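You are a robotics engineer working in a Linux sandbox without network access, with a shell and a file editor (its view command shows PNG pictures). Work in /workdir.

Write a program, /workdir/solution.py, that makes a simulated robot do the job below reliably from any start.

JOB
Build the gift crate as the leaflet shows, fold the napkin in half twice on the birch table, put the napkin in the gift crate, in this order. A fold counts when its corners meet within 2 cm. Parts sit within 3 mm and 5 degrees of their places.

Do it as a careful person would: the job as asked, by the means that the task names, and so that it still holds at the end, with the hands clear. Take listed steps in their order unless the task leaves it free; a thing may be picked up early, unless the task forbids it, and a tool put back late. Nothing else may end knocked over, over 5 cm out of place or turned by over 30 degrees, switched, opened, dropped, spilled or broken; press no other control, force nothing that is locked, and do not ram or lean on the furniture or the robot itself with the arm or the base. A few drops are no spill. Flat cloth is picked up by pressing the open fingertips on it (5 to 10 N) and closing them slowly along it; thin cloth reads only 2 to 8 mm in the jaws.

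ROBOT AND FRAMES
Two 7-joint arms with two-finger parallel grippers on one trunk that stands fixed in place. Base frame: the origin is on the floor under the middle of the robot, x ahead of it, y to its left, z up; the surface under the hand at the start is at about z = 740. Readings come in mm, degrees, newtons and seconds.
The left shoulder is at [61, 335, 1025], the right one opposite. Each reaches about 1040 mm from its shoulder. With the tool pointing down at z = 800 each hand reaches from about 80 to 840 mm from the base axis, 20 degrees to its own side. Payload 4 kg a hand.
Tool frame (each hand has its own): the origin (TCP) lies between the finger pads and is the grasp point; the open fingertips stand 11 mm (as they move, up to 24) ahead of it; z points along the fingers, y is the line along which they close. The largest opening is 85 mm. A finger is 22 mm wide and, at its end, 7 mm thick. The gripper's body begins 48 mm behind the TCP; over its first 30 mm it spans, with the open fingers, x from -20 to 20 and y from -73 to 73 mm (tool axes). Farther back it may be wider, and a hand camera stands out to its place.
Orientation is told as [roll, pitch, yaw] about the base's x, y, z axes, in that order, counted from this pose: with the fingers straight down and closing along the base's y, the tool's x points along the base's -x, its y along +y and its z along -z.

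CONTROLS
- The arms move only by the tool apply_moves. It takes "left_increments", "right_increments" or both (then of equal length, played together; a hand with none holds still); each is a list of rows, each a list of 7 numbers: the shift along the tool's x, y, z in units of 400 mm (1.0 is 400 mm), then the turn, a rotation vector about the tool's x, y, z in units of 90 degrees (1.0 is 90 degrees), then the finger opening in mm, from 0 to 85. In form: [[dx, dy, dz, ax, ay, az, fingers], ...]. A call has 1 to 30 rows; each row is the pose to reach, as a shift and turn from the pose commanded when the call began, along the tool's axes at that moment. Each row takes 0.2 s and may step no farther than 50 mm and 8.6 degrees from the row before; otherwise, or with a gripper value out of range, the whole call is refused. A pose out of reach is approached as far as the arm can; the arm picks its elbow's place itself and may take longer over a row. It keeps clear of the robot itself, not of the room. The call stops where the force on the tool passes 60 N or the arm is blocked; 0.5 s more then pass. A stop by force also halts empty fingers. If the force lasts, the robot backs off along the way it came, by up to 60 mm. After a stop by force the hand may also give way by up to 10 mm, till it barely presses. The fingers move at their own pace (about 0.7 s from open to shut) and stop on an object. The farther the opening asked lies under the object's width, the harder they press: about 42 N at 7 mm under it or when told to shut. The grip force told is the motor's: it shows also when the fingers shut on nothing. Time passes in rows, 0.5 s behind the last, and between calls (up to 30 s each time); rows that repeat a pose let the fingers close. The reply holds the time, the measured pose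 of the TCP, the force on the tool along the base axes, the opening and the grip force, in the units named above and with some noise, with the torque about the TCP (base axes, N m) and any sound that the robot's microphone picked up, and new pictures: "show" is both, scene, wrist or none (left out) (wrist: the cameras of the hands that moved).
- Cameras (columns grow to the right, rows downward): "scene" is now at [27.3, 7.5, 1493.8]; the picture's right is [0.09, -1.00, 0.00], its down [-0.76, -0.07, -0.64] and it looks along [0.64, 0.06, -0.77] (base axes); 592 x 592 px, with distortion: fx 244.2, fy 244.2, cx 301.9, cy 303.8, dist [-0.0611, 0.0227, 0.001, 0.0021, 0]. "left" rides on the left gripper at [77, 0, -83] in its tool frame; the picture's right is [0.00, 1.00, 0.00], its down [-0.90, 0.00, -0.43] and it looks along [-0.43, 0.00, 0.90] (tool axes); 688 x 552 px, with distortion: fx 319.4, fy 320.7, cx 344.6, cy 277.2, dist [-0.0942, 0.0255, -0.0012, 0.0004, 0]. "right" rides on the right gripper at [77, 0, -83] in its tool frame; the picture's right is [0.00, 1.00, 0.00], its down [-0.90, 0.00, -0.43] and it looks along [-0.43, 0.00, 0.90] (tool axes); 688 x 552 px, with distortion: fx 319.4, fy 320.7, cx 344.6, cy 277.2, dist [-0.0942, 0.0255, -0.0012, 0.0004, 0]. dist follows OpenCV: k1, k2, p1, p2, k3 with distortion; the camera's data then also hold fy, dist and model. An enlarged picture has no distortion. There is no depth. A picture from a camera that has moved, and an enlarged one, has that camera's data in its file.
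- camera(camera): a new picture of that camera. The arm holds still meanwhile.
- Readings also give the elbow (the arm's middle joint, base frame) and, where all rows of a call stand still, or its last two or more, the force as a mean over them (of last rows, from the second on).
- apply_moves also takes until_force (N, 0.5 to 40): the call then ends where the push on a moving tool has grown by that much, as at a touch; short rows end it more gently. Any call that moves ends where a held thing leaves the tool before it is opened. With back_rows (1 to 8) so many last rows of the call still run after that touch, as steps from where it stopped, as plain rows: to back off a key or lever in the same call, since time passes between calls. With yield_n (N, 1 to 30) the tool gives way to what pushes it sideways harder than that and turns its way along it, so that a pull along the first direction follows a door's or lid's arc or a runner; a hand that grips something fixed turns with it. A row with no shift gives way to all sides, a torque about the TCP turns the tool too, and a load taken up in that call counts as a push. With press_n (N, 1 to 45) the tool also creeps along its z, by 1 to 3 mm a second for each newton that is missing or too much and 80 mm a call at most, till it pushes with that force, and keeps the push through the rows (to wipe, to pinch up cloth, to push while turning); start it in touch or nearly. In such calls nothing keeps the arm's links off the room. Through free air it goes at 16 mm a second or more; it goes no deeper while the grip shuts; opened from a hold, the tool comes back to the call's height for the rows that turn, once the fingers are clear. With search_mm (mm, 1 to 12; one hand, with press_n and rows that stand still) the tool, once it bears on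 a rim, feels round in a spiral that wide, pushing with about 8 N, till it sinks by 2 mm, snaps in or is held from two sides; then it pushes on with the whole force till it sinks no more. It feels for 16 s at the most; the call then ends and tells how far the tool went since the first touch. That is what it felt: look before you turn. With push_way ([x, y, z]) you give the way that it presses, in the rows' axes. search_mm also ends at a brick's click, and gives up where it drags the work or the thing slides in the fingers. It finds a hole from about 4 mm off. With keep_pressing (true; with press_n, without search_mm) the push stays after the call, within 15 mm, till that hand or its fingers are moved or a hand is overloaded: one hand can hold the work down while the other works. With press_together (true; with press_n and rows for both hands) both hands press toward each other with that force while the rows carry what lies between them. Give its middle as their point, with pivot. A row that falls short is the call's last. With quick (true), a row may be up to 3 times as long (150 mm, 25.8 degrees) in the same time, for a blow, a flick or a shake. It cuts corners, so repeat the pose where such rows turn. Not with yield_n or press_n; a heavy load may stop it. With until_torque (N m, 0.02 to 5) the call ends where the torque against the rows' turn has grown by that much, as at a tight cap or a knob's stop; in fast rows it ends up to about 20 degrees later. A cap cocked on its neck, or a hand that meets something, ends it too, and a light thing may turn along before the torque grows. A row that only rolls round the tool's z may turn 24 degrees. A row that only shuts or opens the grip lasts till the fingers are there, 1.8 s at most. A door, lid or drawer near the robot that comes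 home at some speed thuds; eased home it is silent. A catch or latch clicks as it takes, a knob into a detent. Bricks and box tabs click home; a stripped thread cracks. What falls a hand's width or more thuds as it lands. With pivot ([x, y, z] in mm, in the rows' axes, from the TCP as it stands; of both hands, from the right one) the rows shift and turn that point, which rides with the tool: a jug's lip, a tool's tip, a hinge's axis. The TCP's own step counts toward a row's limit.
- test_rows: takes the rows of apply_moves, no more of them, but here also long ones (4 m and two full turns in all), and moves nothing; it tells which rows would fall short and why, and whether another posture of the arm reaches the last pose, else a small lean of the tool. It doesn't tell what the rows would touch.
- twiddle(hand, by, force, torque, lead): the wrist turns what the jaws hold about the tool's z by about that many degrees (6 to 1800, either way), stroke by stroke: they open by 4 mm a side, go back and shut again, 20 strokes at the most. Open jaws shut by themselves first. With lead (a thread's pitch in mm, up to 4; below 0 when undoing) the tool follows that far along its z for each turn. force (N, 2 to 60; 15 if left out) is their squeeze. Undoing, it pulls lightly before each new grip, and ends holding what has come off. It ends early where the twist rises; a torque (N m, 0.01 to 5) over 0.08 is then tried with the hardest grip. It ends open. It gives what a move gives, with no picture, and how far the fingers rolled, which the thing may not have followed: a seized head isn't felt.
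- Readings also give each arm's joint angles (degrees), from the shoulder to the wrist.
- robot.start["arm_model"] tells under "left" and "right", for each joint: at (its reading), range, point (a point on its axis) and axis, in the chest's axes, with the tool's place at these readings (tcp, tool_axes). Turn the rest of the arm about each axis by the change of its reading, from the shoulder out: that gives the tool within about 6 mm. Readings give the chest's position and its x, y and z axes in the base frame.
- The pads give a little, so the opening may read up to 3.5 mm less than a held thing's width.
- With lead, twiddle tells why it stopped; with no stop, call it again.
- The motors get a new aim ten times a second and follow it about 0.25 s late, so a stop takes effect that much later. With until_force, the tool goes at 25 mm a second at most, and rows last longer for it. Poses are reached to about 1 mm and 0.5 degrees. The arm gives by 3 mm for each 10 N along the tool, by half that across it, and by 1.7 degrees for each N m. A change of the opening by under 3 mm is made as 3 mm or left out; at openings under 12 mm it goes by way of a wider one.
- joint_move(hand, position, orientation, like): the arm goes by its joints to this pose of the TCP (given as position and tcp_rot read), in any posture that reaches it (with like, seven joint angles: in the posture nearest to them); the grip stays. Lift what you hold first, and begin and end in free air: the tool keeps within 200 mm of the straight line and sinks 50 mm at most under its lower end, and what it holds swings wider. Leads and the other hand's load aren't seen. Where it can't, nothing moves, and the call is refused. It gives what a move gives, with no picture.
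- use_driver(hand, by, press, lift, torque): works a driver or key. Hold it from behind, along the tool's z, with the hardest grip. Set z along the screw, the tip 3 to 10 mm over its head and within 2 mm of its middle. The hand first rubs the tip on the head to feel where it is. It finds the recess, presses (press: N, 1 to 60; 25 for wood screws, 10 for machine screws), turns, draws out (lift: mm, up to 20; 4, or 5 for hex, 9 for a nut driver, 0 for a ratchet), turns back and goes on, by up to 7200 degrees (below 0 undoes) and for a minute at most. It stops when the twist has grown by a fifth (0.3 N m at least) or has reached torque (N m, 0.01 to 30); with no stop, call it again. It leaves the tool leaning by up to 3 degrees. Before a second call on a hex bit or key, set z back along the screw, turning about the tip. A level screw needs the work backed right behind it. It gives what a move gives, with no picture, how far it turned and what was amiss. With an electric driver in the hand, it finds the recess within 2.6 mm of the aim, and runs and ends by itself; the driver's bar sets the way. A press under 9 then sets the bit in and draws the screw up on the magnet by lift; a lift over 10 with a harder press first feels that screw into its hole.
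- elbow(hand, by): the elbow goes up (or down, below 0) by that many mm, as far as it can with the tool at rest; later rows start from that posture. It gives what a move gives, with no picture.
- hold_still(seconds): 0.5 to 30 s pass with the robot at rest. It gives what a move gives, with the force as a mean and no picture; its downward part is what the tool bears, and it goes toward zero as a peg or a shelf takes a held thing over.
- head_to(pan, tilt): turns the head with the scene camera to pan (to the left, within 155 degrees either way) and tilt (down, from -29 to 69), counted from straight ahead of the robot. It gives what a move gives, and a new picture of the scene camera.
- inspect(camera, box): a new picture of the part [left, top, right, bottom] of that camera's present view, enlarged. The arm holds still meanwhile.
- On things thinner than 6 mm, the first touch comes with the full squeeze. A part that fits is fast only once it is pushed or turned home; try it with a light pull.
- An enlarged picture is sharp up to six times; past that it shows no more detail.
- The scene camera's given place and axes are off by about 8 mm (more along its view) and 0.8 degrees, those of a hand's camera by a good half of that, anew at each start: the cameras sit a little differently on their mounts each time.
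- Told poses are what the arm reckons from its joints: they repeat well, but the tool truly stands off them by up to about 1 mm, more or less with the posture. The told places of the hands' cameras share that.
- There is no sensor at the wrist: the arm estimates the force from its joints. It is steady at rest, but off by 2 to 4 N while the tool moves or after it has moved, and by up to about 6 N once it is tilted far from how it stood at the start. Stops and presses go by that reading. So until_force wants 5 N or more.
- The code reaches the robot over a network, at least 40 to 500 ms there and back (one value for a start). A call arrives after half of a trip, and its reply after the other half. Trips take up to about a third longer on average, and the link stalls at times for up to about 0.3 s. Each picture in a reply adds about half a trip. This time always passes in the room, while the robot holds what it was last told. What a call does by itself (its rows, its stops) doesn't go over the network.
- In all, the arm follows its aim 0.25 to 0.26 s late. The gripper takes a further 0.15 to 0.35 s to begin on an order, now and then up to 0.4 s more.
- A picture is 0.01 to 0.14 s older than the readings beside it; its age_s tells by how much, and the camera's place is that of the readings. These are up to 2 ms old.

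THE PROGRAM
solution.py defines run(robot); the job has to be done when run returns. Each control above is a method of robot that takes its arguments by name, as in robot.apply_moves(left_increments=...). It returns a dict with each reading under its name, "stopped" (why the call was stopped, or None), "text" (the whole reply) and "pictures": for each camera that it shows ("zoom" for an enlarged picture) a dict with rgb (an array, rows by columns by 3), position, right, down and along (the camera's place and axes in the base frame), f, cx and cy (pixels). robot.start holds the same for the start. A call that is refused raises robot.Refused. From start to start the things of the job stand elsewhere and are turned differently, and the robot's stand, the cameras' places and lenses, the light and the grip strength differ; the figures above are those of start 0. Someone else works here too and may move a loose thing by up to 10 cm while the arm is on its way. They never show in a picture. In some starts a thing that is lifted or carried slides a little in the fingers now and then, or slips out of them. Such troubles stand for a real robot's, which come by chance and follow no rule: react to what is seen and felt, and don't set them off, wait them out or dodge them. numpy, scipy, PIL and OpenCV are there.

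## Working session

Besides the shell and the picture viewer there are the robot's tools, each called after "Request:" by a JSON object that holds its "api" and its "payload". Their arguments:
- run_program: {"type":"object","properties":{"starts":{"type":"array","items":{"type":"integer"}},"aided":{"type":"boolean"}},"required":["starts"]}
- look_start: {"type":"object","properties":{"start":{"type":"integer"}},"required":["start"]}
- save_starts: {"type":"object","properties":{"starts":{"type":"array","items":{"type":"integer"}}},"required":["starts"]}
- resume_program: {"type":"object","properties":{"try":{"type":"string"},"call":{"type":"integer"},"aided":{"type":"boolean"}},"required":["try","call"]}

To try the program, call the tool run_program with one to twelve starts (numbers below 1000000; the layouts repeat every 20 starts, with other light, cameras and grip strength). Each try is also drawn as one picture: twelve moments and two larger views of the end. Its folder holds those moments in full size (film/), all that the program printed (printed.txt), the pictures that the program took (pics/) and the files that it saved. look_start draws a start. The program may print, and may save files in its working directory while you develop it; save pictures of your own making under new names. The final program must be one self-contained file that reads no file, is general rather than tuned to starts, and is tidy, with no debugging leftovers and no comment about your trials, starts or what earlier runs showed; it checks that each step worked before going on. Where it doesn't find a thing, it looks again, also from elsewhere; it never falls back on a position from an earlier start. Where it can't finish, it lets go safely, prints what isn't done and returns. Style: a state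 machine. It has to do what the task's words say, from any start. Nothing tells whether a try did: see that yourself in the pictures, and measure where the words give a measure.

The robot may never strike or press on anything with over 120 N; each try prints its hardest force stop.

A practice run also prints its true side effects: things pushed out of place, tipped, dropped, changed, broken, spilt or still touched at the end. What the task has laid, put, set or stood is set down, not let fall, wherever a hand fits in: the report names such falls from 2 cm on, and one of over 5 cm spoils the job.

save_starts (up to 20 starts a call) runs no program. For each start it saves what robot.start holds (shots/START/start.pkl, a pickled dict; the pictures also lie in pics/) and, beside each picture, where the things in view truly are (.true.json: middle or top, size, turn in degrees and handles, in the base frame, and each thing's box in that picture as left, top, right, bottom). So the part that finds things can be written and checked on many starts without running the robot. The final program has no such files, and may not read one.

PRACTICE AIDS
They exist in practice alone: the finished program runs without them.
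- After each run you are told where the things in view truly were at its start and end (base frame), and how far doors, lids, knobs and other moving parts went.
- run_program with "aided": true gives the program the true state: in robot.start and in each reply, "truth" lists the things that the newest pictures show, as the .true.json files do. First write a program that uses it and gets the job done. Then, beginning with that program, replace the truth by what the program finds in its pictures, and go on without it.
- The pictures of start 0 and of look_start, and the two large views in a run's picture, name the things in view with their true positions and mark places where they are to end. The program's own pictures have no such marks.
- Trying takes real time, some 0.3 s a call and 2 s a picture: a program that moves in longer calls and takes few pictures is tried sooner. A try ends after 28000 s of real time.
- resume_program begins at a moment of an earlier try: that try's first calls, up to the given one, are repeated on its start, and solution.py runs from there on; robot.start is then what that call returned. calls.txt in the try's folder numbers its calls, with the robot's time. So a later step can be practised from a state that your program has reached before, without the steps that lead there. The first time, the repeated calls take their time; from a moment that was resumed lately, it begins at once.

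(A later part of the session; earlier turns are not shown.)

Request:
{"api": "run_program", "payload": {"starts": [160,162,163,165,166,167,169,170,171,172,174,176], "aided": true}}

```text
start 160: the program ran to its end; ended at 324 s after 151 calls; force stops 0; side effects: none; picture: runs/093_start160/film.png
truly, at the start (base frame, mm): gift crate middle [453.0, -53.0, 770.0], turned -102.0 degrees; purple slat middle [298.0, -368.0, 752.0], turned -90.0 degrees; purple slat middle [334.0, -370.0, 752.0], turned -90.0 degrees; orange slat middle [511.0, -368.0, 752.0], turned -90.0 degrees; orange slat middle [547.0, -370.0, 752.0], turned -90.0 degrees; purple slat middle [369.0, -372.0, 752.0], turned -90.0 degrees; purple slat middle [405.0, -368.0, 752.0], turned -90.0 degrees; orange slat middle [582.0, -372.0, 752.0], turned -90.0 degrees; orange slat middle [780.0, -375.0, 744.0], turned -71.0 degrees; purple slat middle [440.0, -370.0, 752.0], turned -90.0 degrees; purple slat middle [476.0, -372.0, 752.0], turned -90.0 degrees; napkin middle [671.0, 378.0, 759.0], its own corners [[612.0, 483.0, 745.0], [576.0, 305.0, 756.0], [726.0, 270.0, 745.0], [768.0, 447.0, 745.0]], 30% lying open; birch table top [548.0, 50.0, 740.0], turned -90.0 degrees; gift crate top [453.0, -53.0, 751.0], turned -102.0 degrees; slat board middle [458.0, -370.0, 744.0], turned -90.0 degrees; crate leaflet middle [725.0, 7.0, 873.0], turned -91.0 degrees
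truly, at the end (base frame, mm): gift crate middle [453.0, -53.0, 770.0], turned -102.0 degrees; purple slat middle [298.0, -368.0, 752.0], turned -90.0 degrees; purple slat middle [334.0, -370.0, 752.0], turned -90.0 degrees; orange slat middle [511.0, -368.0, 752.0], turned -90.0 degrees; orange slat middle [547.0, -370.0, 752.0], turned -90.0 degrees; purple slat middle [369.0, -372.0, 752.0], turned -90.0 degrees; purple slat middle [405.0, -368.0, 752.0], turned -90.0 degrees; orange slat middle [582.0, -372.0, 752.0], turned -90.0 degrees; orange slat middle [780.0, -375.0, 744.0], turned -71.0 degrees; purple slat middle [440.0, -370.0, 752.0], turned -90.0 degrees; purple slat middle [476.0, -372.0, 752.0], turned -90.0 degrees; napkin middle [398.0, 305.0, 744.0], its own corners [[323.0, 386.0, 741.0], [335.0, 393.0, 753.0], [338.0, 378.0, 750.0], [309.0, 366.0, 741.0]], 27% lying open; birch table top [548.0, 50.0, 740.0], turned -90.0 degrees; gift crate top [453.0, -53.0, 751.0], turned -102.0 degrees; napkin tray middle [672.0, 377.0, 748.0], turned -101.0 degrees; slat board middle [458.0, -370.0, 744.0], turned -90.0 degrees

start 162: the program ran to its end; ended at 311 s after 147 calls; force stops 0; side effects: none; picture: runs/093_start162/film.png
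truly, at the start (base frame, mm): gift crate middle [412.0, -24.0, 770.0], turned -102.0 degrees; purple slat middle [248.0, -318.0, 752.0], turned -90.0 degrees; purple slat middle [284.0, -320.0, 752.0], turned -90.0 degrees; orange slat middle [461.0, -318.0, 752.0], turned -90.0 degrees; orange slat middle [673.0, -325.0, 744.0], turned 87.0 degrees; purple slat middle [319.0, -322.0, 752.0], turned -90.0 degrees; purple slat middle [355.0, -318.0, 752.0], turned -90.0 degrees; orange slat middle [532.0, -322.0, 752.0], turned -90.0 degrees; orange slat middle [568.0, -318.0, 752.0], turned -90.0 degrees; purple slat middle [390.0, -320.0, 752.0], turned -90.0 degrees; purple slat middle [426.0, -322.0, 752.0], turned -90.0 degrees; napkin middle [661.0, 436.0, 759.0], its own corners [[597.0, 538.0, 745.0], [570.0, 358.0, 756.0], [722.0, 331.0, 745.0], [754.0, 509.0, 745.0]], 30% lying open; birch table top [498.0, 100.0, 740.0], turned -90.0 degrees; gift crate top [412.0, -24.0, 751.0], turned -102.0 degrees; crate leaflet middle [676.0, 55.0, 873.0], turned -90.0 degrees; slat board middle [408.0, -320.0, 744.0], turned -90.0 degrees
truly, at the end (base frame, mm): gift crate middle [412.0, -24.0, 770.0], turned -102.0 degrees; purple slat middle [248.0, -318.0, 752.0], turned -90.0 degrees; purple slat middle [284.0, -320.0, 752.0], turned -90.0 degrees; orange slat middle [461.0, -318.0, 752.0], turned -90.0 degrees; orange slat middle [673.0, -325.0, 744.0], turned 87.0 degrees; purple slat middle [319.0, -322.0, 752.0], turned -90.0 degrees; purple slat middle [355.0, -318.0, 752.0], turned -90.0 degrees; orange slat middle [532.0, -322.0, 752.0], turned -90.0 degrees; orange slat middle [568.0, -318.0, 752.0], turned -90.0 degrees; purple slat middle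 [390.0, -320.0, 752.0], turned -90.0 degrees; purple slat middle [426.0, -322.0, 752.0], turned -90.0 degrees; napkin middle [334.0, 254.0, 747.0], its own corners [[204.0, 239.0, 741.0], [256.0, 350.0, 752.0], [277.0, 342.0, 757.0], [330.0, 234.0, 741.0]], 33% lying open; birch table top [498.0, 100.0, 740.0], turned -90.0 degrees; gift crate top [412.0, -24.0, 751.0], turned -102.0 degrees; crate leaflet middle [676.0, 55.0, 873.0], turned -90.0 degrees; slat board middle [408.0, -320.0, 744.0], turned -90.0 degrees

start 163: the program ran to its end; ended at 306 s after 150 calls; force stops 0; side effects: none; picture: runs/093_start163/film.png
truly, at the start (base frame, mm): gift crate middle [391.0, -134.0, 770.0], turned -84.0 degrees; purple slat middle [248.0, -418.0, 752.0], turned -90.0 degrees; purple slat middle [284.0, -420.0, 752.0], turned -90.0 degrees; orange slat middle [461.0, -418.0, 752.0], turned -90.0 degrees; orange slat middle [497.0, -420.0, 752.0], turned -90.0 degrees; purple slat middle [319.0, -422.0, 752.0], turned -90.0 degrees; purple slat middle [355.0, -418.0, 752.0], turned -90.0 degrees; orange slat middle [532.0, -422.0, 752.0], turned -90.0 degrees; orange slat middle [685.0, -449.0, 744.0], turned -71.0 degrees; purple slat middle [390.0, -420.0, 752.0], turned -90.0 degrees; purple slat middle [426.0, -422.0, 752.0], turned -90.0 degrees; napkin middle [671.0, 365.0, 759.0], its own corners [[601.0, 463.0, 745.0], [585.0, 281.0, 756.0], [739.0, 264.0, 745.0], [760.0, 444.0, 745.0]], 30% lying open; birch table top [498.0, 0.0, 740.0], turned -90.0 degrees; gift crate top [391.0, -134.0, 751.0], turned -84.0 degrees; slat board middle [408.0, -420.0, 744.0], turned -90.0 degrees; crate leaflet middle [649.0, -48.0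, 873.0], turned -90.0 degrees
truly, at the end (base frame, mm): gift crate middle [391.0, -134.0, 770.0], turned -84.0 degrees; purple slat middle [248.0, -418.0, 752.0], turned -90.0 degrees; purple slat middle [284.0, -420.0, 752.0], turned -90.0 degrees; orange slat middle [461.0, -418.0, 752.0], turned -90.0 degrees; orange slat middle [497.0, -420.0, 752.0], turned -90.0 degrees; purple slat middle [319.0, -422.0, 752.0], turned -90.0 degrees; purple slat middle [355.0, -418.0, 752.0], turned -90.0 degrees; orange slat middle [532.0, -422.0, 752.0], turned -90.0 degrees; orange slat middle [685.0, -449.0, 744.0], turned -71.0 degrees; purple slat middle [390.0, -420.0, 752.0], turned -90.0 degrees; purple slat middle [426.0, -422.0, 752.0], turned -90.0 degrees; napkin middle [351.0, 271.0, 748.0], its own corners [[241.0, 273.0, 741.0], [264.0, 376.0, 742.0], [297.0, 355.0, 754.0], [342.0, 247.0, 741.0]], 30% lying open; birch table top [498.0, 0.0, 740.0], turned -90.0 degrees; gift crate top [391.0, -134.0, 751.0], turned -84.0 degrees; crate leaflet middle [649.0, -48.0, 873.0], turned -90.0 degrees; slat board middle [408.0, -420.0, 744.0], turned -90.0 degrees

start 165: the program ran to its end; ended at 127 s after 52 calls; force stops 0; side effects: none; picture: runs/093_start165/film.png
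truly, at the start (base frame, mm): gift crate middle [404.0, -109.0, 770.0], turned -85.0 degrees; purple slat middle [240.0, -425.0, 752.0], turned -89.0 degrees; purple slat middle [276.0, -426.0, 752.0], turned -89.0 degrees; orange slat middle [453.0, -419.0, 752.0], turned -89.0 degrees; orange slat middle [514.0, -470.0, 752.0], turned -94.0 degrees; purple slat middle [312.0, -427.0, 752.0], turned -89.0 degrees; purple slat middle [347.0, -422.0, 752.0], turned -89.0 degrees; orange slat middle [696.0, -446.0, 744.0], turned -106.0 degrees; orange slat middle [560.0, -417.0, 752.0], turned -89.0 degrees; purple slat middle [382.0, -423.0, 752.0], turned -89.0 degrees; purple slat middle [418.0, -424.0, 752.0], turned -89.0 degrees; napkin middle [629.0, 319.0, 759.0], its own corners [[518.0, 365.0, 745.0], [600.0, 203.0, 756.0], [740.0, 269.0, 745.0], [662.0, 433.0, 745.0]], 30% lying open; birch table top [498.0, 0.0, 740.0], turned -90.0 degrees; gift crate top [404.0, -109.0, 751.0], turned -85.0 degrees; crate leaflet middle [654.0, -57.0, 873.0], turned -88.0 degrees; slat board middle [400.0, -423.0, 744.0], turned -89.0 degrees
truly, at the end (base frame, mm): gift crate middle [404.0, -109.0, 770.0], turned -85.0 degrees; purple slat middle [240.0, -425.0, 752.0], turned -89.0 degrees; purple slat middle [276.0, -426.0, 752.0], turned -89.0 degrees; orange slat middle [453.0, -419.0, 752.0], turned -89.0 degrees; orange slat middle [514.0, -470.0, 752.0], turned -94.0 degrees; purple slat middle [312.0, -427.0, 752.0], turned -89.0 degrees; purple slat middle [347.0, -422.0, 752.0], turned -89.0 degrees; orange slat middle [696.0, -446.0, 744.0], turned -106.0 degrees; orange slat middle [560.0, -417.0, 752.0], turned -89.0 degrees; purple slat middle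 [382.0, -423.0, 752.0], turned -89.0 degrees; purple slat middle [418.0, -424.0, 752.0], turned -89.0 degrees; napkin middle [269.0, 314.0, 745.0], its own corners [[282.0, 374.0, 741.0], [191.0, 130.0, 727.0], [463.0, 280.0, 742.0], [259.0, 503.0, 741.0]], 63% lying open; birch table top [498.0, 0.0, 740.0], turned -90.0 degrees; gift crate top [404.0, -109.0, 751.0], turned -85.0 degrees; crate leaflet middle [654.0, -57.0, 873.0], turned -88.0 degrees; slat board middle [400.0, -423.0, 744.0], turned -89.0 degrees

start 166: the program ran to its end; ended at 311 s after 149 calls; force stops 0; side effects: none; picture: runs/093_start166/film.png
truly, at the start (base frame, mm): gift crate middle [388.0, -170.0, 770.0], turned -110.0 degrees; purple slat middle [224.0, -502.0, 744.0], turned 88.0 degrees; purple slat middle [284.0, -470.0, 752.0], turned -90.0 degrees; orange slat middle [461.0, -468.0, 752.0], turned -90.0 degrees; orange slat middle [497.0, -470.0, 752.0], turned -90.0 degrees; purple slat middle [319.0, -472.0, 752.0], turned -90.0 degrees; purple slat middle [355.0, -468.0, 752.0], turned -90.0 degrees; orange slat middle [532.0, -472.0, 752.0], turned -90.0 degrees; orange slat middle [700.0, -472.0, 744.0], turned 117.0 degrees; purple slat middle [390.0, -470.0, 752.0], turned -90.0 degrees; purple slat middle [426.0, -472.0, 752.0], turned -90.0 degrees; napkin middle [656.0, 243.0, 759.0], its own corners [[577.0, 334.0, 745.0], [578.0, 152.0, 756.0], [732.0, 149.0, 745.0], [737.0, 330.0, 745.0]], 30% lying open; birch table top [498.0, -50.0, 740.0], turned -90.0 degrees; gift crate top [388.0, -170.0, 751.0], turned -110.0 degrees; slat board middle [408.0, -470.0, 744.0], turned -90.0 degrees; crate leaflet middle [677.0, -93.0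, 873.0], turned -89.0 degrees
truly, at the end (base frame, mm): gift crate middle [388.0, -170.0, 770.0], turned -110.0 degrees; purple slat middle [224.0, -502.0, 744.0], turned 88.0 degrees; purple slat middle [284.0, -470.0, 752.0], turned -90.0 degrees; orange slat middle [461.0, -468.0, 752.0], turned -90.0 degrees; orange slat middle [497.0, -470.0, 752.0], turned -90.0 degrees; purple slat middle [319.0, -472.0, 752.0], turned -90.0 degrees; purple slat middle [355.0, -468.0, 752.0], turned -90.0 degrees; orange slat middle [532.0, -472.0, 752.0], turned -90.0 degrees; orange slat middle [700.0, -472.0, 744.0], turned 117.0 degrees; purple slat middle [390.0, -470.0, 752.0], turned -90.0 degrees; purple slat middle [426.0, -472.0, 752.0], turned -90.0 degrees; napkin middle [352.0, 303.0, 746.0], its own corners [[273.0, 396.0, 741.0], [276.0, 380.0, 748.0], [416.0, 229.0, 762.0], [277.0, 374.0, 740.0]], 26% lying open; birch table top [498.0, -50.0, 740.0], turned -90.0 degrees; gift crate top [388.0, -170.0, 751.0], turned -110.0 degrees; crate leaflet middle [677.0, -93.0, 873.0], turned -89.0 degrees; napkin tray middle [657.0, 242.0, 748.0], turned -89.0 degrees
truly, parts that move: door lever turns from 0 (shut) to 40 (open) degrees: -0 at the start, -0 to -0 on the way, -0 at the end

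start 167: the program ran to its end; ended at 370 s after 156 calls; force stops 0; side effects: none; picture: runs/093_start167/film.png
truly, at the start (base frame, mm): gift crate middle [413.0, -169.0, 770.0], turned -100.0 degrees; purple slat middle [248.0, -468.0, 752.0], turned -90.0 degrees; purple slat middle [284.0, -470.0, 752.0], turned -90.0 degrees; orange slat middle [461.0, -468.0, 752.0], turned -90.0 degrees; orange slat middle [497.0, -470.0, 752.0], turned -90.0 degrees; purple slat middle [324.0, -441.0, 752.0], turned 91.0 degrees; purple slat middle [355.0, -468.0, 752.0], turned -90.0 degrees; orange slat middle [698.0, -494.0, 744.0], turned 104.0 degrees; orange slat middle [541.0, -529.0, 752.0], turned 93.0 degrees; purple slat middle [390.0, -470.0, 752.0], turned -90.0 degrees; purple slat middle [426.0, -472.0, 752.0], turned -90.0 degrees; napkin middle [675.0, 279.0, 759.0], its own corners [[599.0, 372.0, 745.0], [594.0, 191.0, 756.0], [748.0, 182.0, 745.0], [759.0, 363.0, 745.0]], 30% lying open; birch table top [498.0, -50.0, 740.0], turned -90.0 degrees; gift crate top [413.0, -169.0, 751.0], turned -100.0 degrees; crate leaflet middle [667.0, -96.0, 873.0], turned -91.0 degrees; slat board middle [408.0, -470.0, 744.0], turned -90.0 degrees
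truly, at the end (base frame, mm): gift crate middle [413.0, -169.0, 770.0], turned -100.0 degrees; purple slat middle [248.0, -468.0, 752.0], turned -90.0 degrees; purple slat middle [284.0, -470.0, 752.0], turned -90.0 degrees; orange slat middle [461.0, -468.0, 752.0], turned -90.0 degrees; orange slat middle [497.0, -470.0, 752.0], turned -90.0 degrees; purple slat middle [324.0, -441.0, 752.0], turned 91.0 degrees; purple slat middle [355.0, -468.0, 752.0], turned -90.0 degrees; orange slat middle [698.0, -494.0, 744.0], turned 104.0 degrees; orange slat middle [541.0, -529.0, 752.0], turned 93.0 degrees; purple slat middle [390.0, -470.0, 752.0], turned -90.0 degrees; purple slat middle [426.0, -472.0, 752.0], turned -90.0 degrees; napkin middle [331.0, 252.0, 748.0], its own corners [[234.0, 213.0, 744.0], [271.0, 385.0, 742.0], [277.0, 348.0, 744.0], [240.0, 198.0, 741.0]], 34% lying open; birch table top [498.0, -50.0, 740.0], turned -90.0 degrees; gift crate top [413.0, -169.0, 751.0], turned -100.0 degrees; crate leaflet middle [667.0, -96.0, 873.0], turned -91.0 degrees; slat board middle [408.0, -470.0, 744.0], turned -90.0 degrees
truly, parts that move: door lever turns from 0 (shut) to 40 (open) degrees: -0 at the start, -0 to -0 on the way, -0 at the end

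start 169: the program ran to its end; ended at 340 s after 154 calls; force stops 0; side effects: none; picture: runs/093_start169/film.png
truly, at the start (base frame, mm): gift crate middle [464.0, -178.0, 770.0], turned -96.0 degrees; purple slat middle [292.0, -474.0, 752.0], turned -88.0 degrees; purple slat middle [327.0, -475.0, 752.0], turned -88.0 degrees; orange slat middle [505.0, -467.0, 752.0], turned -88.0 degrees; orange slat middle [540.0, -468.0, 752.0], turned -88.0 degrees; purple slat middle [363.0, -476.0, 752.0], turned -88.0 degrees; purple slat middle [398.0, -470.0, 752.0], turned -88.0 degrees; orange slat middle [576.0, -469.0, 752.0], turned -88.0 degrees; orange slat middle [743.0, -466.0, 744.0], turned -65.0 degrees; purple slat middle [434.0, -471.0, 752.0], turned -88.0 degrees; purple slat middle [469.0, -472.0, 752.0], turned -88.0 degrees; napkin middle [674.0, 353.0, 759.0], its own corners [[627.0, 463.0, 745.0], [572.0, 290.0, 756.0], [717.0, 239.0, 745.0], [778.0, 410.0, 745.0]], 30% lying open; birch table top [548.0, -50.0, 740.0], turned -90.0 degrees; gift crate top [464.0, -178.0, 751.0], turned -96.0 degrees; slat board middle [451.0, -471.0, 744.0], turned -88.0 degrees; crate leaflet middle [718.0, -94.0, 873.0], turned -90.0 degrees
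truly, at the end (base frame, mm): gift crate middle [464.0, -178.0, 770.0], turned -96.0 degrees; purple slat middle [292.0, -474.0, 752.0], turned -88.0 degrees; purple slat middle [327.0, -475.0, 752.0], turned -88.0 degrees; orange slat middle [505.0, -467.0, 752.0], turned -88.0 degrees; orange slat middle [540.0, -468.0, 752.0], turned -88.0 degrees; purple slat middle [363.0, -476.0, 752.0], turned -88.0 degrees; purple slat middle [398.0, -470.0, 752.0], turned -88.0 degrees; orange slat middle [576.0, -469.0, 752.0], turned -88.0 degrees; orange slat middle [743.0, -466.0, 744.0], turned -65.0 degrees; purple slat middle [434.0, -471.0, 752.0], turned -88.0 degrees; purple slat middle [469.0, -472.0, 752.0], turned -88.0 degrees; napkin middle [381.0, 282.0, 747.0], its own corners [[283.0, 336.0, 741.0], [309.0, 368.0, 751.0], [326.0, 367.0, 756.0], [277.0, 287.0, 741.0]], 31% lying open; birch table top [548.0, -50.0, 740.0], turned -90.0 degrees; gift crate top [464.0, -178.0, 751.0], turned -96.0 degrees; napkin tray middle [675.0, 351.0, 748.0], turned -107.0 degrees; slat board middle [451.0, -471.0, 744.0], turned -88.0 degrees
truly, parts that move: door lever turns from 0 (shut) to 40 (open) degrees: -0 at the start, -0 to -0 on the way, -0 at the end

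start 170: the program ran to its end; ended at 373 s after 160 calls; force stops 0; side effects: none; picture: runs/093_start170/film.png
truly, at the start (base frame, mm): gift crate middle [420.0, -177.0, 770.0], turned -98.0 degrees; purple slat middle [248.0, -468.0, 752.0], turned -90.0 degrees; purple slat middle [284.0, -470.0, 752.0], turned -90.0 degrees; orange slat middle [461.0, -468.0, 752.0], turned -90.0 degrees; orange slat middle [497.0, -470.0, 752.0], turned -90.0 degrees; purple slat middle [319.0, -472.0, 752.0], turned -90.0 degrees; purple slat middle [355.0, -468.0, 752.0], turned -90.0 degrees; orange slat middle [532.0, -472.0, 752.0], turned -90.0 degrees; orange slat middle [664.0, -395.0, 749.0], turned -158.0 degrees; purple slat middle [390.0, -470.0, 752.0], turned -90.0 degrees; purple slat middle [426.0, -472.0, 752.0], turned -90.0 degrees; napkin middle [659.0, 278.0, 759.0], its own corners [[610.0, 387.0, 745.0], [558.0, 213.0, 756.0], [705.0, 165.0, 745.0], [762.0, 337.0, 745.0]], 30% lying open; birch table top [498.0, -50.0, 740.0], turned -90.0 degrees; gift crate top [420.0, -177.0, 751.0], turned -98.0 degrees; slat board middle [408.0, -470.0, 744.0], turned -90.0 degrees; crate leaflet middle [675.0, -98.0, 873.0], turned -89.0 degrees
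truly, at the end (base frame, mm): gift crate middle [420.0, -177.0, 770.0], turned -98.0 degrees; purple slat middle [248.0, -468.0, 752.0], turned -90.0 degrees; purple slat middle [284.0, -470.0, 752.0], turned -90.0 degrees; orange slat middle [461.0, -468.0, 752.0], turned -90.0 degrees; orange slat middle [497.0, -470.0, 752.0], turned -90.0 degrees; purple slat middle [319.0, -472.0, 752.0], turned -90.0 degrees; purple slat middle [355.0, -468.0, 752.0], turned -90.0 degrees; orange slat middle [532.0, -472.0, 752.0], turned -90.0 degrees; orange slat middle [664.0, -395.0, 749.0], turned -158.0 degrees; purple slat middle [390.0, -470.0, 752.0], turned -90.0 degrees; purple slat middle [426.0, -472.0, 752.0], turned -90.0 degrees; napkin middle [336.0, 274.0, 748.0], its own corners [[270.0, 273.0, 741.0], [273.0, 386.0, 752.0], [279.0, 373.0, 755.0], [343.0, 264.0, 741.0]], 30% lying open; birch table top [498.0, -50.0, 740.0], turned -90.0 degrees; gift crate top [420.0, -177.0, 751.0], turned -98.0 degrees; crate leaflet middle [675.0, -98.0, 873.0], turned -89.0 degrees; slat board middle [408.0, -470.0, 744.0], turned -90.0 degrees
truly, parts that move: door lever turns from 0 (shut) to 40 (open) degrees: -0 at the start, -0 to -0 on the way, -0 at the end

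start 171: the program ran to its end; ended at 263 s after 113 calls; force stops 0; side effects: gift napkin is still touched; picture: runs/093_start171/film.png
truly, at the start (base frame, mm): gift crate middle [453.0, -188.0, 770.0], turned -94.0 degrees; purple slat middle [293.0, -409.0, 752.0], turned -93.0 degrees; purple slat middle [334.0, -470.0, 752.0], turned -90.0 degrees; orange slat middle [511.0, -468.0, 752.0], turned -90.0 degrees; orange slat middle [547.0, -470.0, 752.0], turned -90.0 degrees; purple slat middle [365.0, -517.0, 752.0], turned 89.0 degrees; purple slat middle [405.0, -468.0, 752.0], turned -90.0 degrees; orange slat middle [582.0, -472.0, 752.0], turned -90.0 degrees; orange slat middle [708.0, -471.0, 744.0], turned 117.0 degrees; purple slat middle [440.0, -470.0, 752.0], turned -90.0 degrees; purple slat middle [476.0, -472.0, 752.0], turned -90.0 degrees; napkin middle [658.0, 317.0, 759.0], its own corners [[584.0, 412.0, 745.0], [576.0, 230.0, 756.0], [730.0, 219.0, 745.0], [743.0, 400.0, 745.0]], 30% lying open; birch table top [548.0, -50.0, 740.0], turned -90.0 degrees; gift crate top [453.0, -188.0, 751.0], turned -94.0 degrees; slat board middle [458.0, -470.0, 744.0], turned -90.0 degrees; crate leaflet middle [698.0, -108.0, 873.0], turned -89.0 degrees
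truly, at the end (base frame, mm): gift crate middle [453.0, -188.0, 770.0], turned -94.0 degrees; purple slat middle [293.0, -409.0, 752.0], turned -93.0 degrees; purple slat middle [334.0, -470.0, 752.0], turned -90.0 degrees; orange slat middle [511.0, -468.0, 752.0], turned -90.0 degrees; orange slat middle [547.0, -470.0, 752.0], turned -90.0 degrees; purple slat middle [365.0, -517.0, 752.0], turned 89.0 degrees; purple slat middle [405.0, -468.0, 752.0], turned -90.0 degrees; orange slat middle [582.0, -472.0, 752.0], turned -90.0 degrees; orange slat middle [708.0, -471.0, 744.0], turned 117.0 degrees; purple slat middle [440.0, -470.0, 752.0], turned -90.0 degrees; purple slat middle [476.0, -472.0, 752.0], turned -90.0 degrees; napkin middle [463.0, 296.0, 746.0], its own corners [[375.0, 388.0, 744.0], [485.0, 246.0, 755.0], [488.0, 240.0, 756.0], [375.0, 383.0, 741.0]], 28% lying open; napkin tray middle [659.0, 316.0, 748.0], turned -92.0 degrees

start 172: the program ran to its end; ended at 345 s after 160 calls; force stops 0; side effects: none; picture: runs/093_start172/film.png
truly, at the start (base frame, mm): gift crate middle [473.0, -202.0, 770.0], turned -87.0 degrees; purple slat middle [287.0, -407.0, 752.0], turned -96.0 degrees; purple slat middle [334.0, -470.0, 752.0], turned -90.0 degrees; orange slat middle [762.0, -470.0, 744.0], turned 105.0 degrees; orange slat middle [547.0, -470.0, 752.0], turned -90.0 degrees; purple slat middle [369.0, -472.0, 752.0], turned -90.0 degrees; purple slat middle [405.0, -468.0, 752.0], turned -90.0 degrees; orange slat middle [582.0, -472.0, 752.0], turned -90.0 degrees; orange slat middle [618.0, -468.0, 752.0], turned -90.0 degrees; purple slat middle [440.0, -470.0, 752.0], turned -90.0 degrees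; purple slat middle [476.0, -472.0, 752.0], turned -90.0 degrees; napkin middle [662.0, 291.0, 759.0], its own corners [[573.0, 372.0, 745.0], [594.0, 192.0, 756.0], [748.0, 205.0, 745.0], [733.0, 386.0, 745.0]], 30% lying open; birch table top [548.0, -50.0, 740.0], turned -90.0 degrees; gift crate top [473.0, -202.0, 751.0], turned -87.0 degrees; slat board middle [458.0, -470.0, 744.0], turned -90.0 degrees; crate leaflet middle [723.0, -96.0, 873.0], turned -92.0 degrees
truly, at the end (base frame, mm): gift crate middle [473.0, -202.0, 770.0], turned -87.0 degrees; purple slat middle [287.0, -407.0, 752.0], turned -96.0 degrees; purple slat middle [334.0, -470.0, 752.0], turned -90.0 degrees; orange slat middle [762.0, -470.0, 744.0], turned 105.0 degrees; orange slat middle [547.0, -470.0, 752.0], turned -90.0 degrees; purple slat middle [369.0, -472.0, 752.0], turned -90.0 degrees; purple slat middle [405.0, -468.0, 752.0], turned -90.0 degrees; orange slat middle [582.0, -472.0, 752.0], turned -90.0 degrees; orange slat middle [618.0, -468.0, 752.0], turned -90.0 degrees; purple slat middle [440.0, -470.0, 752.0], turned -90.0 degrees; purple slat middle [476.0, -472.0, 752.0], turned -90.0 degrees; napkin middle [375.0, 323.0, 749.0], its own corners [[335.0, 402.0, 743.0], [301.0, 357.0, 741.0], [464.0, 221.0, 744.0], [338.0, 398.0, 742.0]], 29% lying open; birch table top [548.0, -50.0, 740.0], turned -90.0 degrees; gift crate top [473.0, -202.0, 751.0], turned -87.0 degrees; napkin tray middle [663.0, 290.0, 748.0], turned -83.0 degrees; slat board middle [458.0, -470.0, 744.0], turned -90.0 degrees
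truly, parts that move: door lever turns from 0 (shut) to 40 (open) degrees: -0 at the start, -0 to -0 on the way, -0 at the end

start 174: the program ran to its end; ended at 318 s after 151 calls; force stops 0; side effects: none; picture: runs/093_start174/film.png
truly, at the start (base frame, mm): gift crate middle [502.0, -185.0, 770.0], turned -80.0 degrees; purple slat middle [348.0, -468.0, 752.0], turned -90.0 degrees; purple slat middle [384.0, -470.0, 752.0], turned -90.0 degrees; orange slat middle [561.0, -468.0, 752.0], turned -90.0 degrees; orange slat middle [597.0, -470.0, 752.0], turned -90.0 degrees; purple slat middle [419.0, -472.0, 752.0], turned -90.0 degrees; purple slat middle [455.0, -468.0, 752.0], turned -90.0 degrees; orange slat middle [733.0, -479.0, 744.0], turned -98.0 degrees; orange slat middle [668.0, -468.0, 752.0], turned -90.0 degrees; purple slat middle [490.0, -470.0, 752.0], turned -90.0 degrees; purple slat middle [526.0, -472.0, 752.0], turned -90.0 degrees; napkin middle [757.0, 267.0, 759.0], its own corners [[659.0, 336.0, 745.0], [704.0, 160.0, 756.0], [855.0, 194.0, 745.0], [815.0, 371.0, 745.0]], 30% lying open; birch table top [598.0, -50.0, 740.0], turned -90.0 degrees; gift crate top [502.0, -185.0, 751.0], turned -80.0 degrees; slat board middle [508.0, -470.0, 744.0], turned -90.0 degrees; crate leaflet middle [766.0, -105.0, 873.0], turned -91.0 degrees
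truly, at the end (base frame, mm): gift crate middle [502.0, -185.0, 770.0], turned -80.0 degrees; purple slat middle [348.0, -468.0, 752.0], turned -90.0 degrees; purple slat middle [384.0, -470.0, 752.0], turned -90.0 degrees; orange slat middle [561.0, -468.0, 752.0], turned -90.0 degrees; orange slat middle [597.0, -470.0, 752.0], turned -90.0 degrees; purple slat middle [419.0, -472.0, 752.0], turned -90.0 degrees; purple slat middle [455.0, -468.0, 752.0], turned -90.0 degrees; orange slat middle [733.0, -479.0, 744.0], turned -98.0 degrees; orange slat middle [668.0, -468.0, 752.0], turned -90.0 degrees; purple slat middle [490.0, -470.0, 752.0], turned -90.0 degrees; purple slat middle [526.0, -472.0, 752.0], turned -90.0 degrees; napkin middle [442.0, 302.0, 745.0], its own corners [[359.0, 372.0, 741.0], [370.0, 396.0, 748.0], [384.0, 367.0, 757.0], [358.0, 355.0, 741.0]], 27% lying open; birch table top [598.0, -50.0, 740.0], turned -90.0 degrees; gift crate top [502.0, -185.0, 751.0], turned -80.0 degrees; napkin tray middle [759.0, 267.0, 748.0], turned -75.0 degrees; slat board middle [508.0, -470.0, 744.0], turned -90.0 degrees

start 176: the program ran to its end; ended at 314 s after 140 calls; force stops 0; side effects: gift napkin is still touched; picture: runs/093_start176/film.png
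truly, at the start (base frame, mm): gift crate middle [396.0, -196.0, 770.0], turned -86.0 degrees; purple slat middle [248.0, -468.0, 752.0], turned -90.0 degrees; purple slat middle [284.0, -470.0, 752.0], turned -90.0 degrees; orange slat middle [461.0, -468.0, 752.0], turned -90.0 degrees; orange slat middle [497.0, -470.0, 752.0], turned -90.0 degrees; purple slat middle [319.0, -472.0, 752.0], turned -90.0 degrees; purple slat middle [355.0, -468.0, 752.0], turned -90.0 degrees; orange slat middle [532.0, -472.0, 752.0], turned -90.0 degrees; orange slat middle [643.0, -469.0, 749.0], turned 128.0 degrees; purple slat middle [390.0, -470.0, 752.0], turned -90.0 degrees; purple slat middle [426.0, -472.0, 752.0], turned -90.0 degrees; napkin middle [638.0, 325.0, 759.0], its own corners [[566.0, 421.0, 745.0], [554.0, 240.0, 756.0], [708.0, 225.0, 745.0], [725.0, 406.0, 745.0]], 30% lying open; birch table top [498.0, -50.0, 740.0], turned -90.0 degrees; gift crate top [396.0, -196.0, 751.0], turned -86.0 degrees; crate leaflet middle [657.0, -97.0, 873.0], turned -94.0 degrees; slat board middle [408.0, -470.0, 744.0], turned -90.0 degrees
truly, at the end (base frame, mm): gift crate middle [396.0, -196.0, 770.0], turned -86.0 degrees; purple slat middle [248.0, -468.0, 752.0], turned -90.0 degrees; purple slat middle [284.0, -470.0, 752.0], turned -90.0 degrees; orange slat middle [461.0, -468.0, 752.0], turned -90.0 degrees; orange slat middle [497.0, -470.0, 752.0], turned -90.0 degrees; purple slat middle [319.0, -472.0, 752.0], turned -90.0 degrees; purple slat middle [355.0, -468.0, 752.0], turned -90.0 degrees; orange slat middle [532.0, -472.0, 752.0], turned -90.0 degrees; orange slat middle [643.0, -469.0, 749.0], turned 128.0 degrees; purple slat middle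 [390.0, -470.0, 752.0], turned -90.0 degrees; purple slat middle [426.0, -472.0, 752.0], turned -90.0 degrees; napkin middle [395.0, 303.0, 745.0], its own corners [[322.0, 385.0, 742.0], [341.0, 390.0, 746.0], [327.0, 370.0, 761.0], [323.0, 382.0, 741.0]], 26% lying open; birch table top [498.0, -50.0, 740.0], turned -90.0 degrees; gift crate top [396.0, -196.0, 751.0], turned -86.0 degrees; napkin tray middle [639.0, 324.0, 748.0], turned -93.0 degrees; crate leaflet middle [657.0, -97.0, 873.0], turned -94.0 degrees
truly, parts that move: door lever turns from 0 (shut) to 40 (open) degrees: -0 at the start, -0 to -0 on the way, -0 at the end
```

```bash
cd /workdir; bash dev/sh 93 "VAR|HALF|QUARTER|IN |int |TROUBLE|plough" 120 | sed 's/^plough \(\[[^]]*\]\).*/  w\1/; s/^## runs.093_start/#/'
```

```text
#160
VAR 0 {'inset': 30,'over': 4} 0,0 30
HALF T[381,459|374,142|379,144|379,456] d03=4 d12=5 all=317 [2 3] [-5 -2]
  w[4.1,3.6]
QUARTER T[375,457|377,457,758|384,446,753|377,454] d03=4 d12=14 all=18
  w[2.8,3.6]
IN T[323,386|335,393,753|338,378,750|309,366] d03=24 d12=16 all=39
#162
VAR 2 {'inset': 30,'over': 4} 1,-3.5 22
HALF T[327,486|322,168|324,165|326,484] d03=3 d12=4 all=321 [1 2] [-2 3]
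  w[3.6,3.6]
QUARTER T[323,480|326,475,756|332,466,756|322,474] d03=6 d12=11 all=22
  w[16,13.6]
IN T[204,239|256,350,752|277,342,757|330,234] d03=126 d12=23 all=138
#163
VAR 3 {'inset': 22,'over': 2} 0,0 22
HALF T[332,390|327,71|350,61|331,377] d03=13 d12=25 all=329 [ 1 13] [-23 10]
  w[3.2,2.3]
QUARTER T[340,396|325,400|347,378,757|338,384] d03=12 d12=35 all=35
  w[6.8,2.9]
IN T[241,273|264,376|297,355,754|342,247] d03=104 d12=41 all=151
#165
VAR 5 {'inset': 22,'over': 2} 1,-3.5 30
TROUBLE the corners lie too close together
int no half
int t=125.2 left p=[ 381.9 306.2 1070.3] rot=[0.3,0.1,89.9] F=[0.3,-1,-0.3] w=85.3 q=[11,2,8,100,0,78,87] stop=None [77,
int t=119.7 right p=[ 399.4 -169.2 1019.9] rot=[-0.1,-0.1,-90.1] F=[0.7,1.5,-2] w=60.5 q=[1,13,-30,98,7,70,57] stop=None
int []
int []
#166
VAR 6 {'inset': 16} 0,0 30
HALF T[332,395|323,81|326,78|329,392] d03=4 d12=4 all=317 [3 3] [-3 3]
  w[2,1.7]
QUARTER T[331,393|334,381,749|471,239,750|329,388] d03=5 d12=197 all=208
  w[4.3,3.3]
IN T[273,396|276,380,748|416,229,762|277,374] d03=22 d12=206 all=221
#167
VAR 7 {'inset': 16} 1,-3.5 22
HALF T[326,397,745|319,78|325,75|323,389] d03=9 d12=7 all=322 [3 8] [-6 3]
  w[5.3,6.1]
QUARTER T[327,396,745|329,390,751|361,296|324,388] d03=9 d12=100 all=106
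  w[3.4,2.3]
IN T[234,213|271,385|277,348|240,198] d03=16 d12=38 all=190
#169
VAR 9 {'inset': 30,'height': 25} 0,0 22
HALF T[379,395|368,77|375,74|376,388] d03=8 d12=8 all=321 [3 7] [-7 3]
  w[3.3,3.6]
QUARTER T[379,397|375,397,756|384,386,756|376,389] d03=9 d12=14 all=18
  w[2.3,3.6]
IN T[283,336|309,368,751|326,367,756|277,287] d03=49 d12=18 all=95
#170
VAR 10 {'inset': 30,'height': 25} 1,-3.5 30
HALF T[329,395|320,78|325,74|335,395] d03=6 d12=6 all=321 [-6 0] [-5 4]
  w[4.8,3.6]
QUARTER T[329,398|334,401,757|336,388,757|334,394] d03=6 d12=13 all=20
  w[8.7,8]
IN T[270,273|273,386,752|279,373,755|343,264] d03=74 d12=15 all=141
#171
VAR 11 {'inset': 22,'height': 20} 0,0 30
HALF T[378,394|370,77|376,75|375,388] d03=7 d12=6 all=319 [3 6] [-6 2]
  w[10.4,12]
int the napkin has left the fingers
int t=261.7 left p=[515.3 367.6 784.1] rot=[-2.8,-3.8,-179.9] F=[-1.4,-0.3,-0.2] w=1.6 q=[3,42,9,100,-4,42,7] stop=None 
int t=261.7 right p=[387 367.9 784.6] rot=[10.7,-9.5,-1.3] F=[0.4,1.4,0.2] w=0 q=[59,73,-32,34,39,65,100] stop=None [271
int []
int []
#172
VAR 12 {'inset': 22,'height': 20} 1,-3.5 22
HALF T[378,397|369,78|376,76|377,391] d03=6 d12=7 all=321 [1 6] [-7 2]
  w[1.5,1.5]
QUARTER T[374,393|375,383,757|502,224|377,390] d03=4 d12=204 all=212
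  w[3,4.6]
IN T[335,402|301,357|464,221|338,398] d03=5 d12=212 all=222
#174
VAR 14 {'inset': 22,'near': 30,'over': 2} 0,0 22
HALF T[427,396|419,81|425,78|427,393] d03=3 d12=7 all=318 [0 3] [-6 3]
  w[3.5,2.3]
QUARTER T[422,386|429,396,751|438,362,752|425,384] d03=4 d12=35 all=35
  w[3.5,4.3]
IN T[359,372|370,396,748|384,367,757|358,355] d03=17 d12=33 all=43
#176
VAR 16 {'inset': 22,'near': 30,'over': 2} 1,-3.5 30
HALF T[326,391|350,77|324,70|325,389] d03=2 d12=27 all=321 [1 2] [26 7]
  w[5.2,2.1]
QUARTER T[322,384|338,391,746|322,372,760|323,382] d03=2 d12=29 all=29
int the arm fell short
int t=311.6 left p=[462.2 342.6 776.5] rot=[-2.4,-13,-92.4] F=[0,3.3,-2.3] w=40.3 q=[-19,40,-12,110,-8,36,-71] stop=stop
int t=312.6 right p=[475.9 238.4 809] rot=[-2.9,5.1,-93.6] F=[0.7,-5.6,1.8] w=39.9 q=[46,68,-20,37,14,74,30] stop=None [
int ["stopped in row 1 left hand: the force on the tool changed by as much as was asked hand on the other arm; the comma
int []
```

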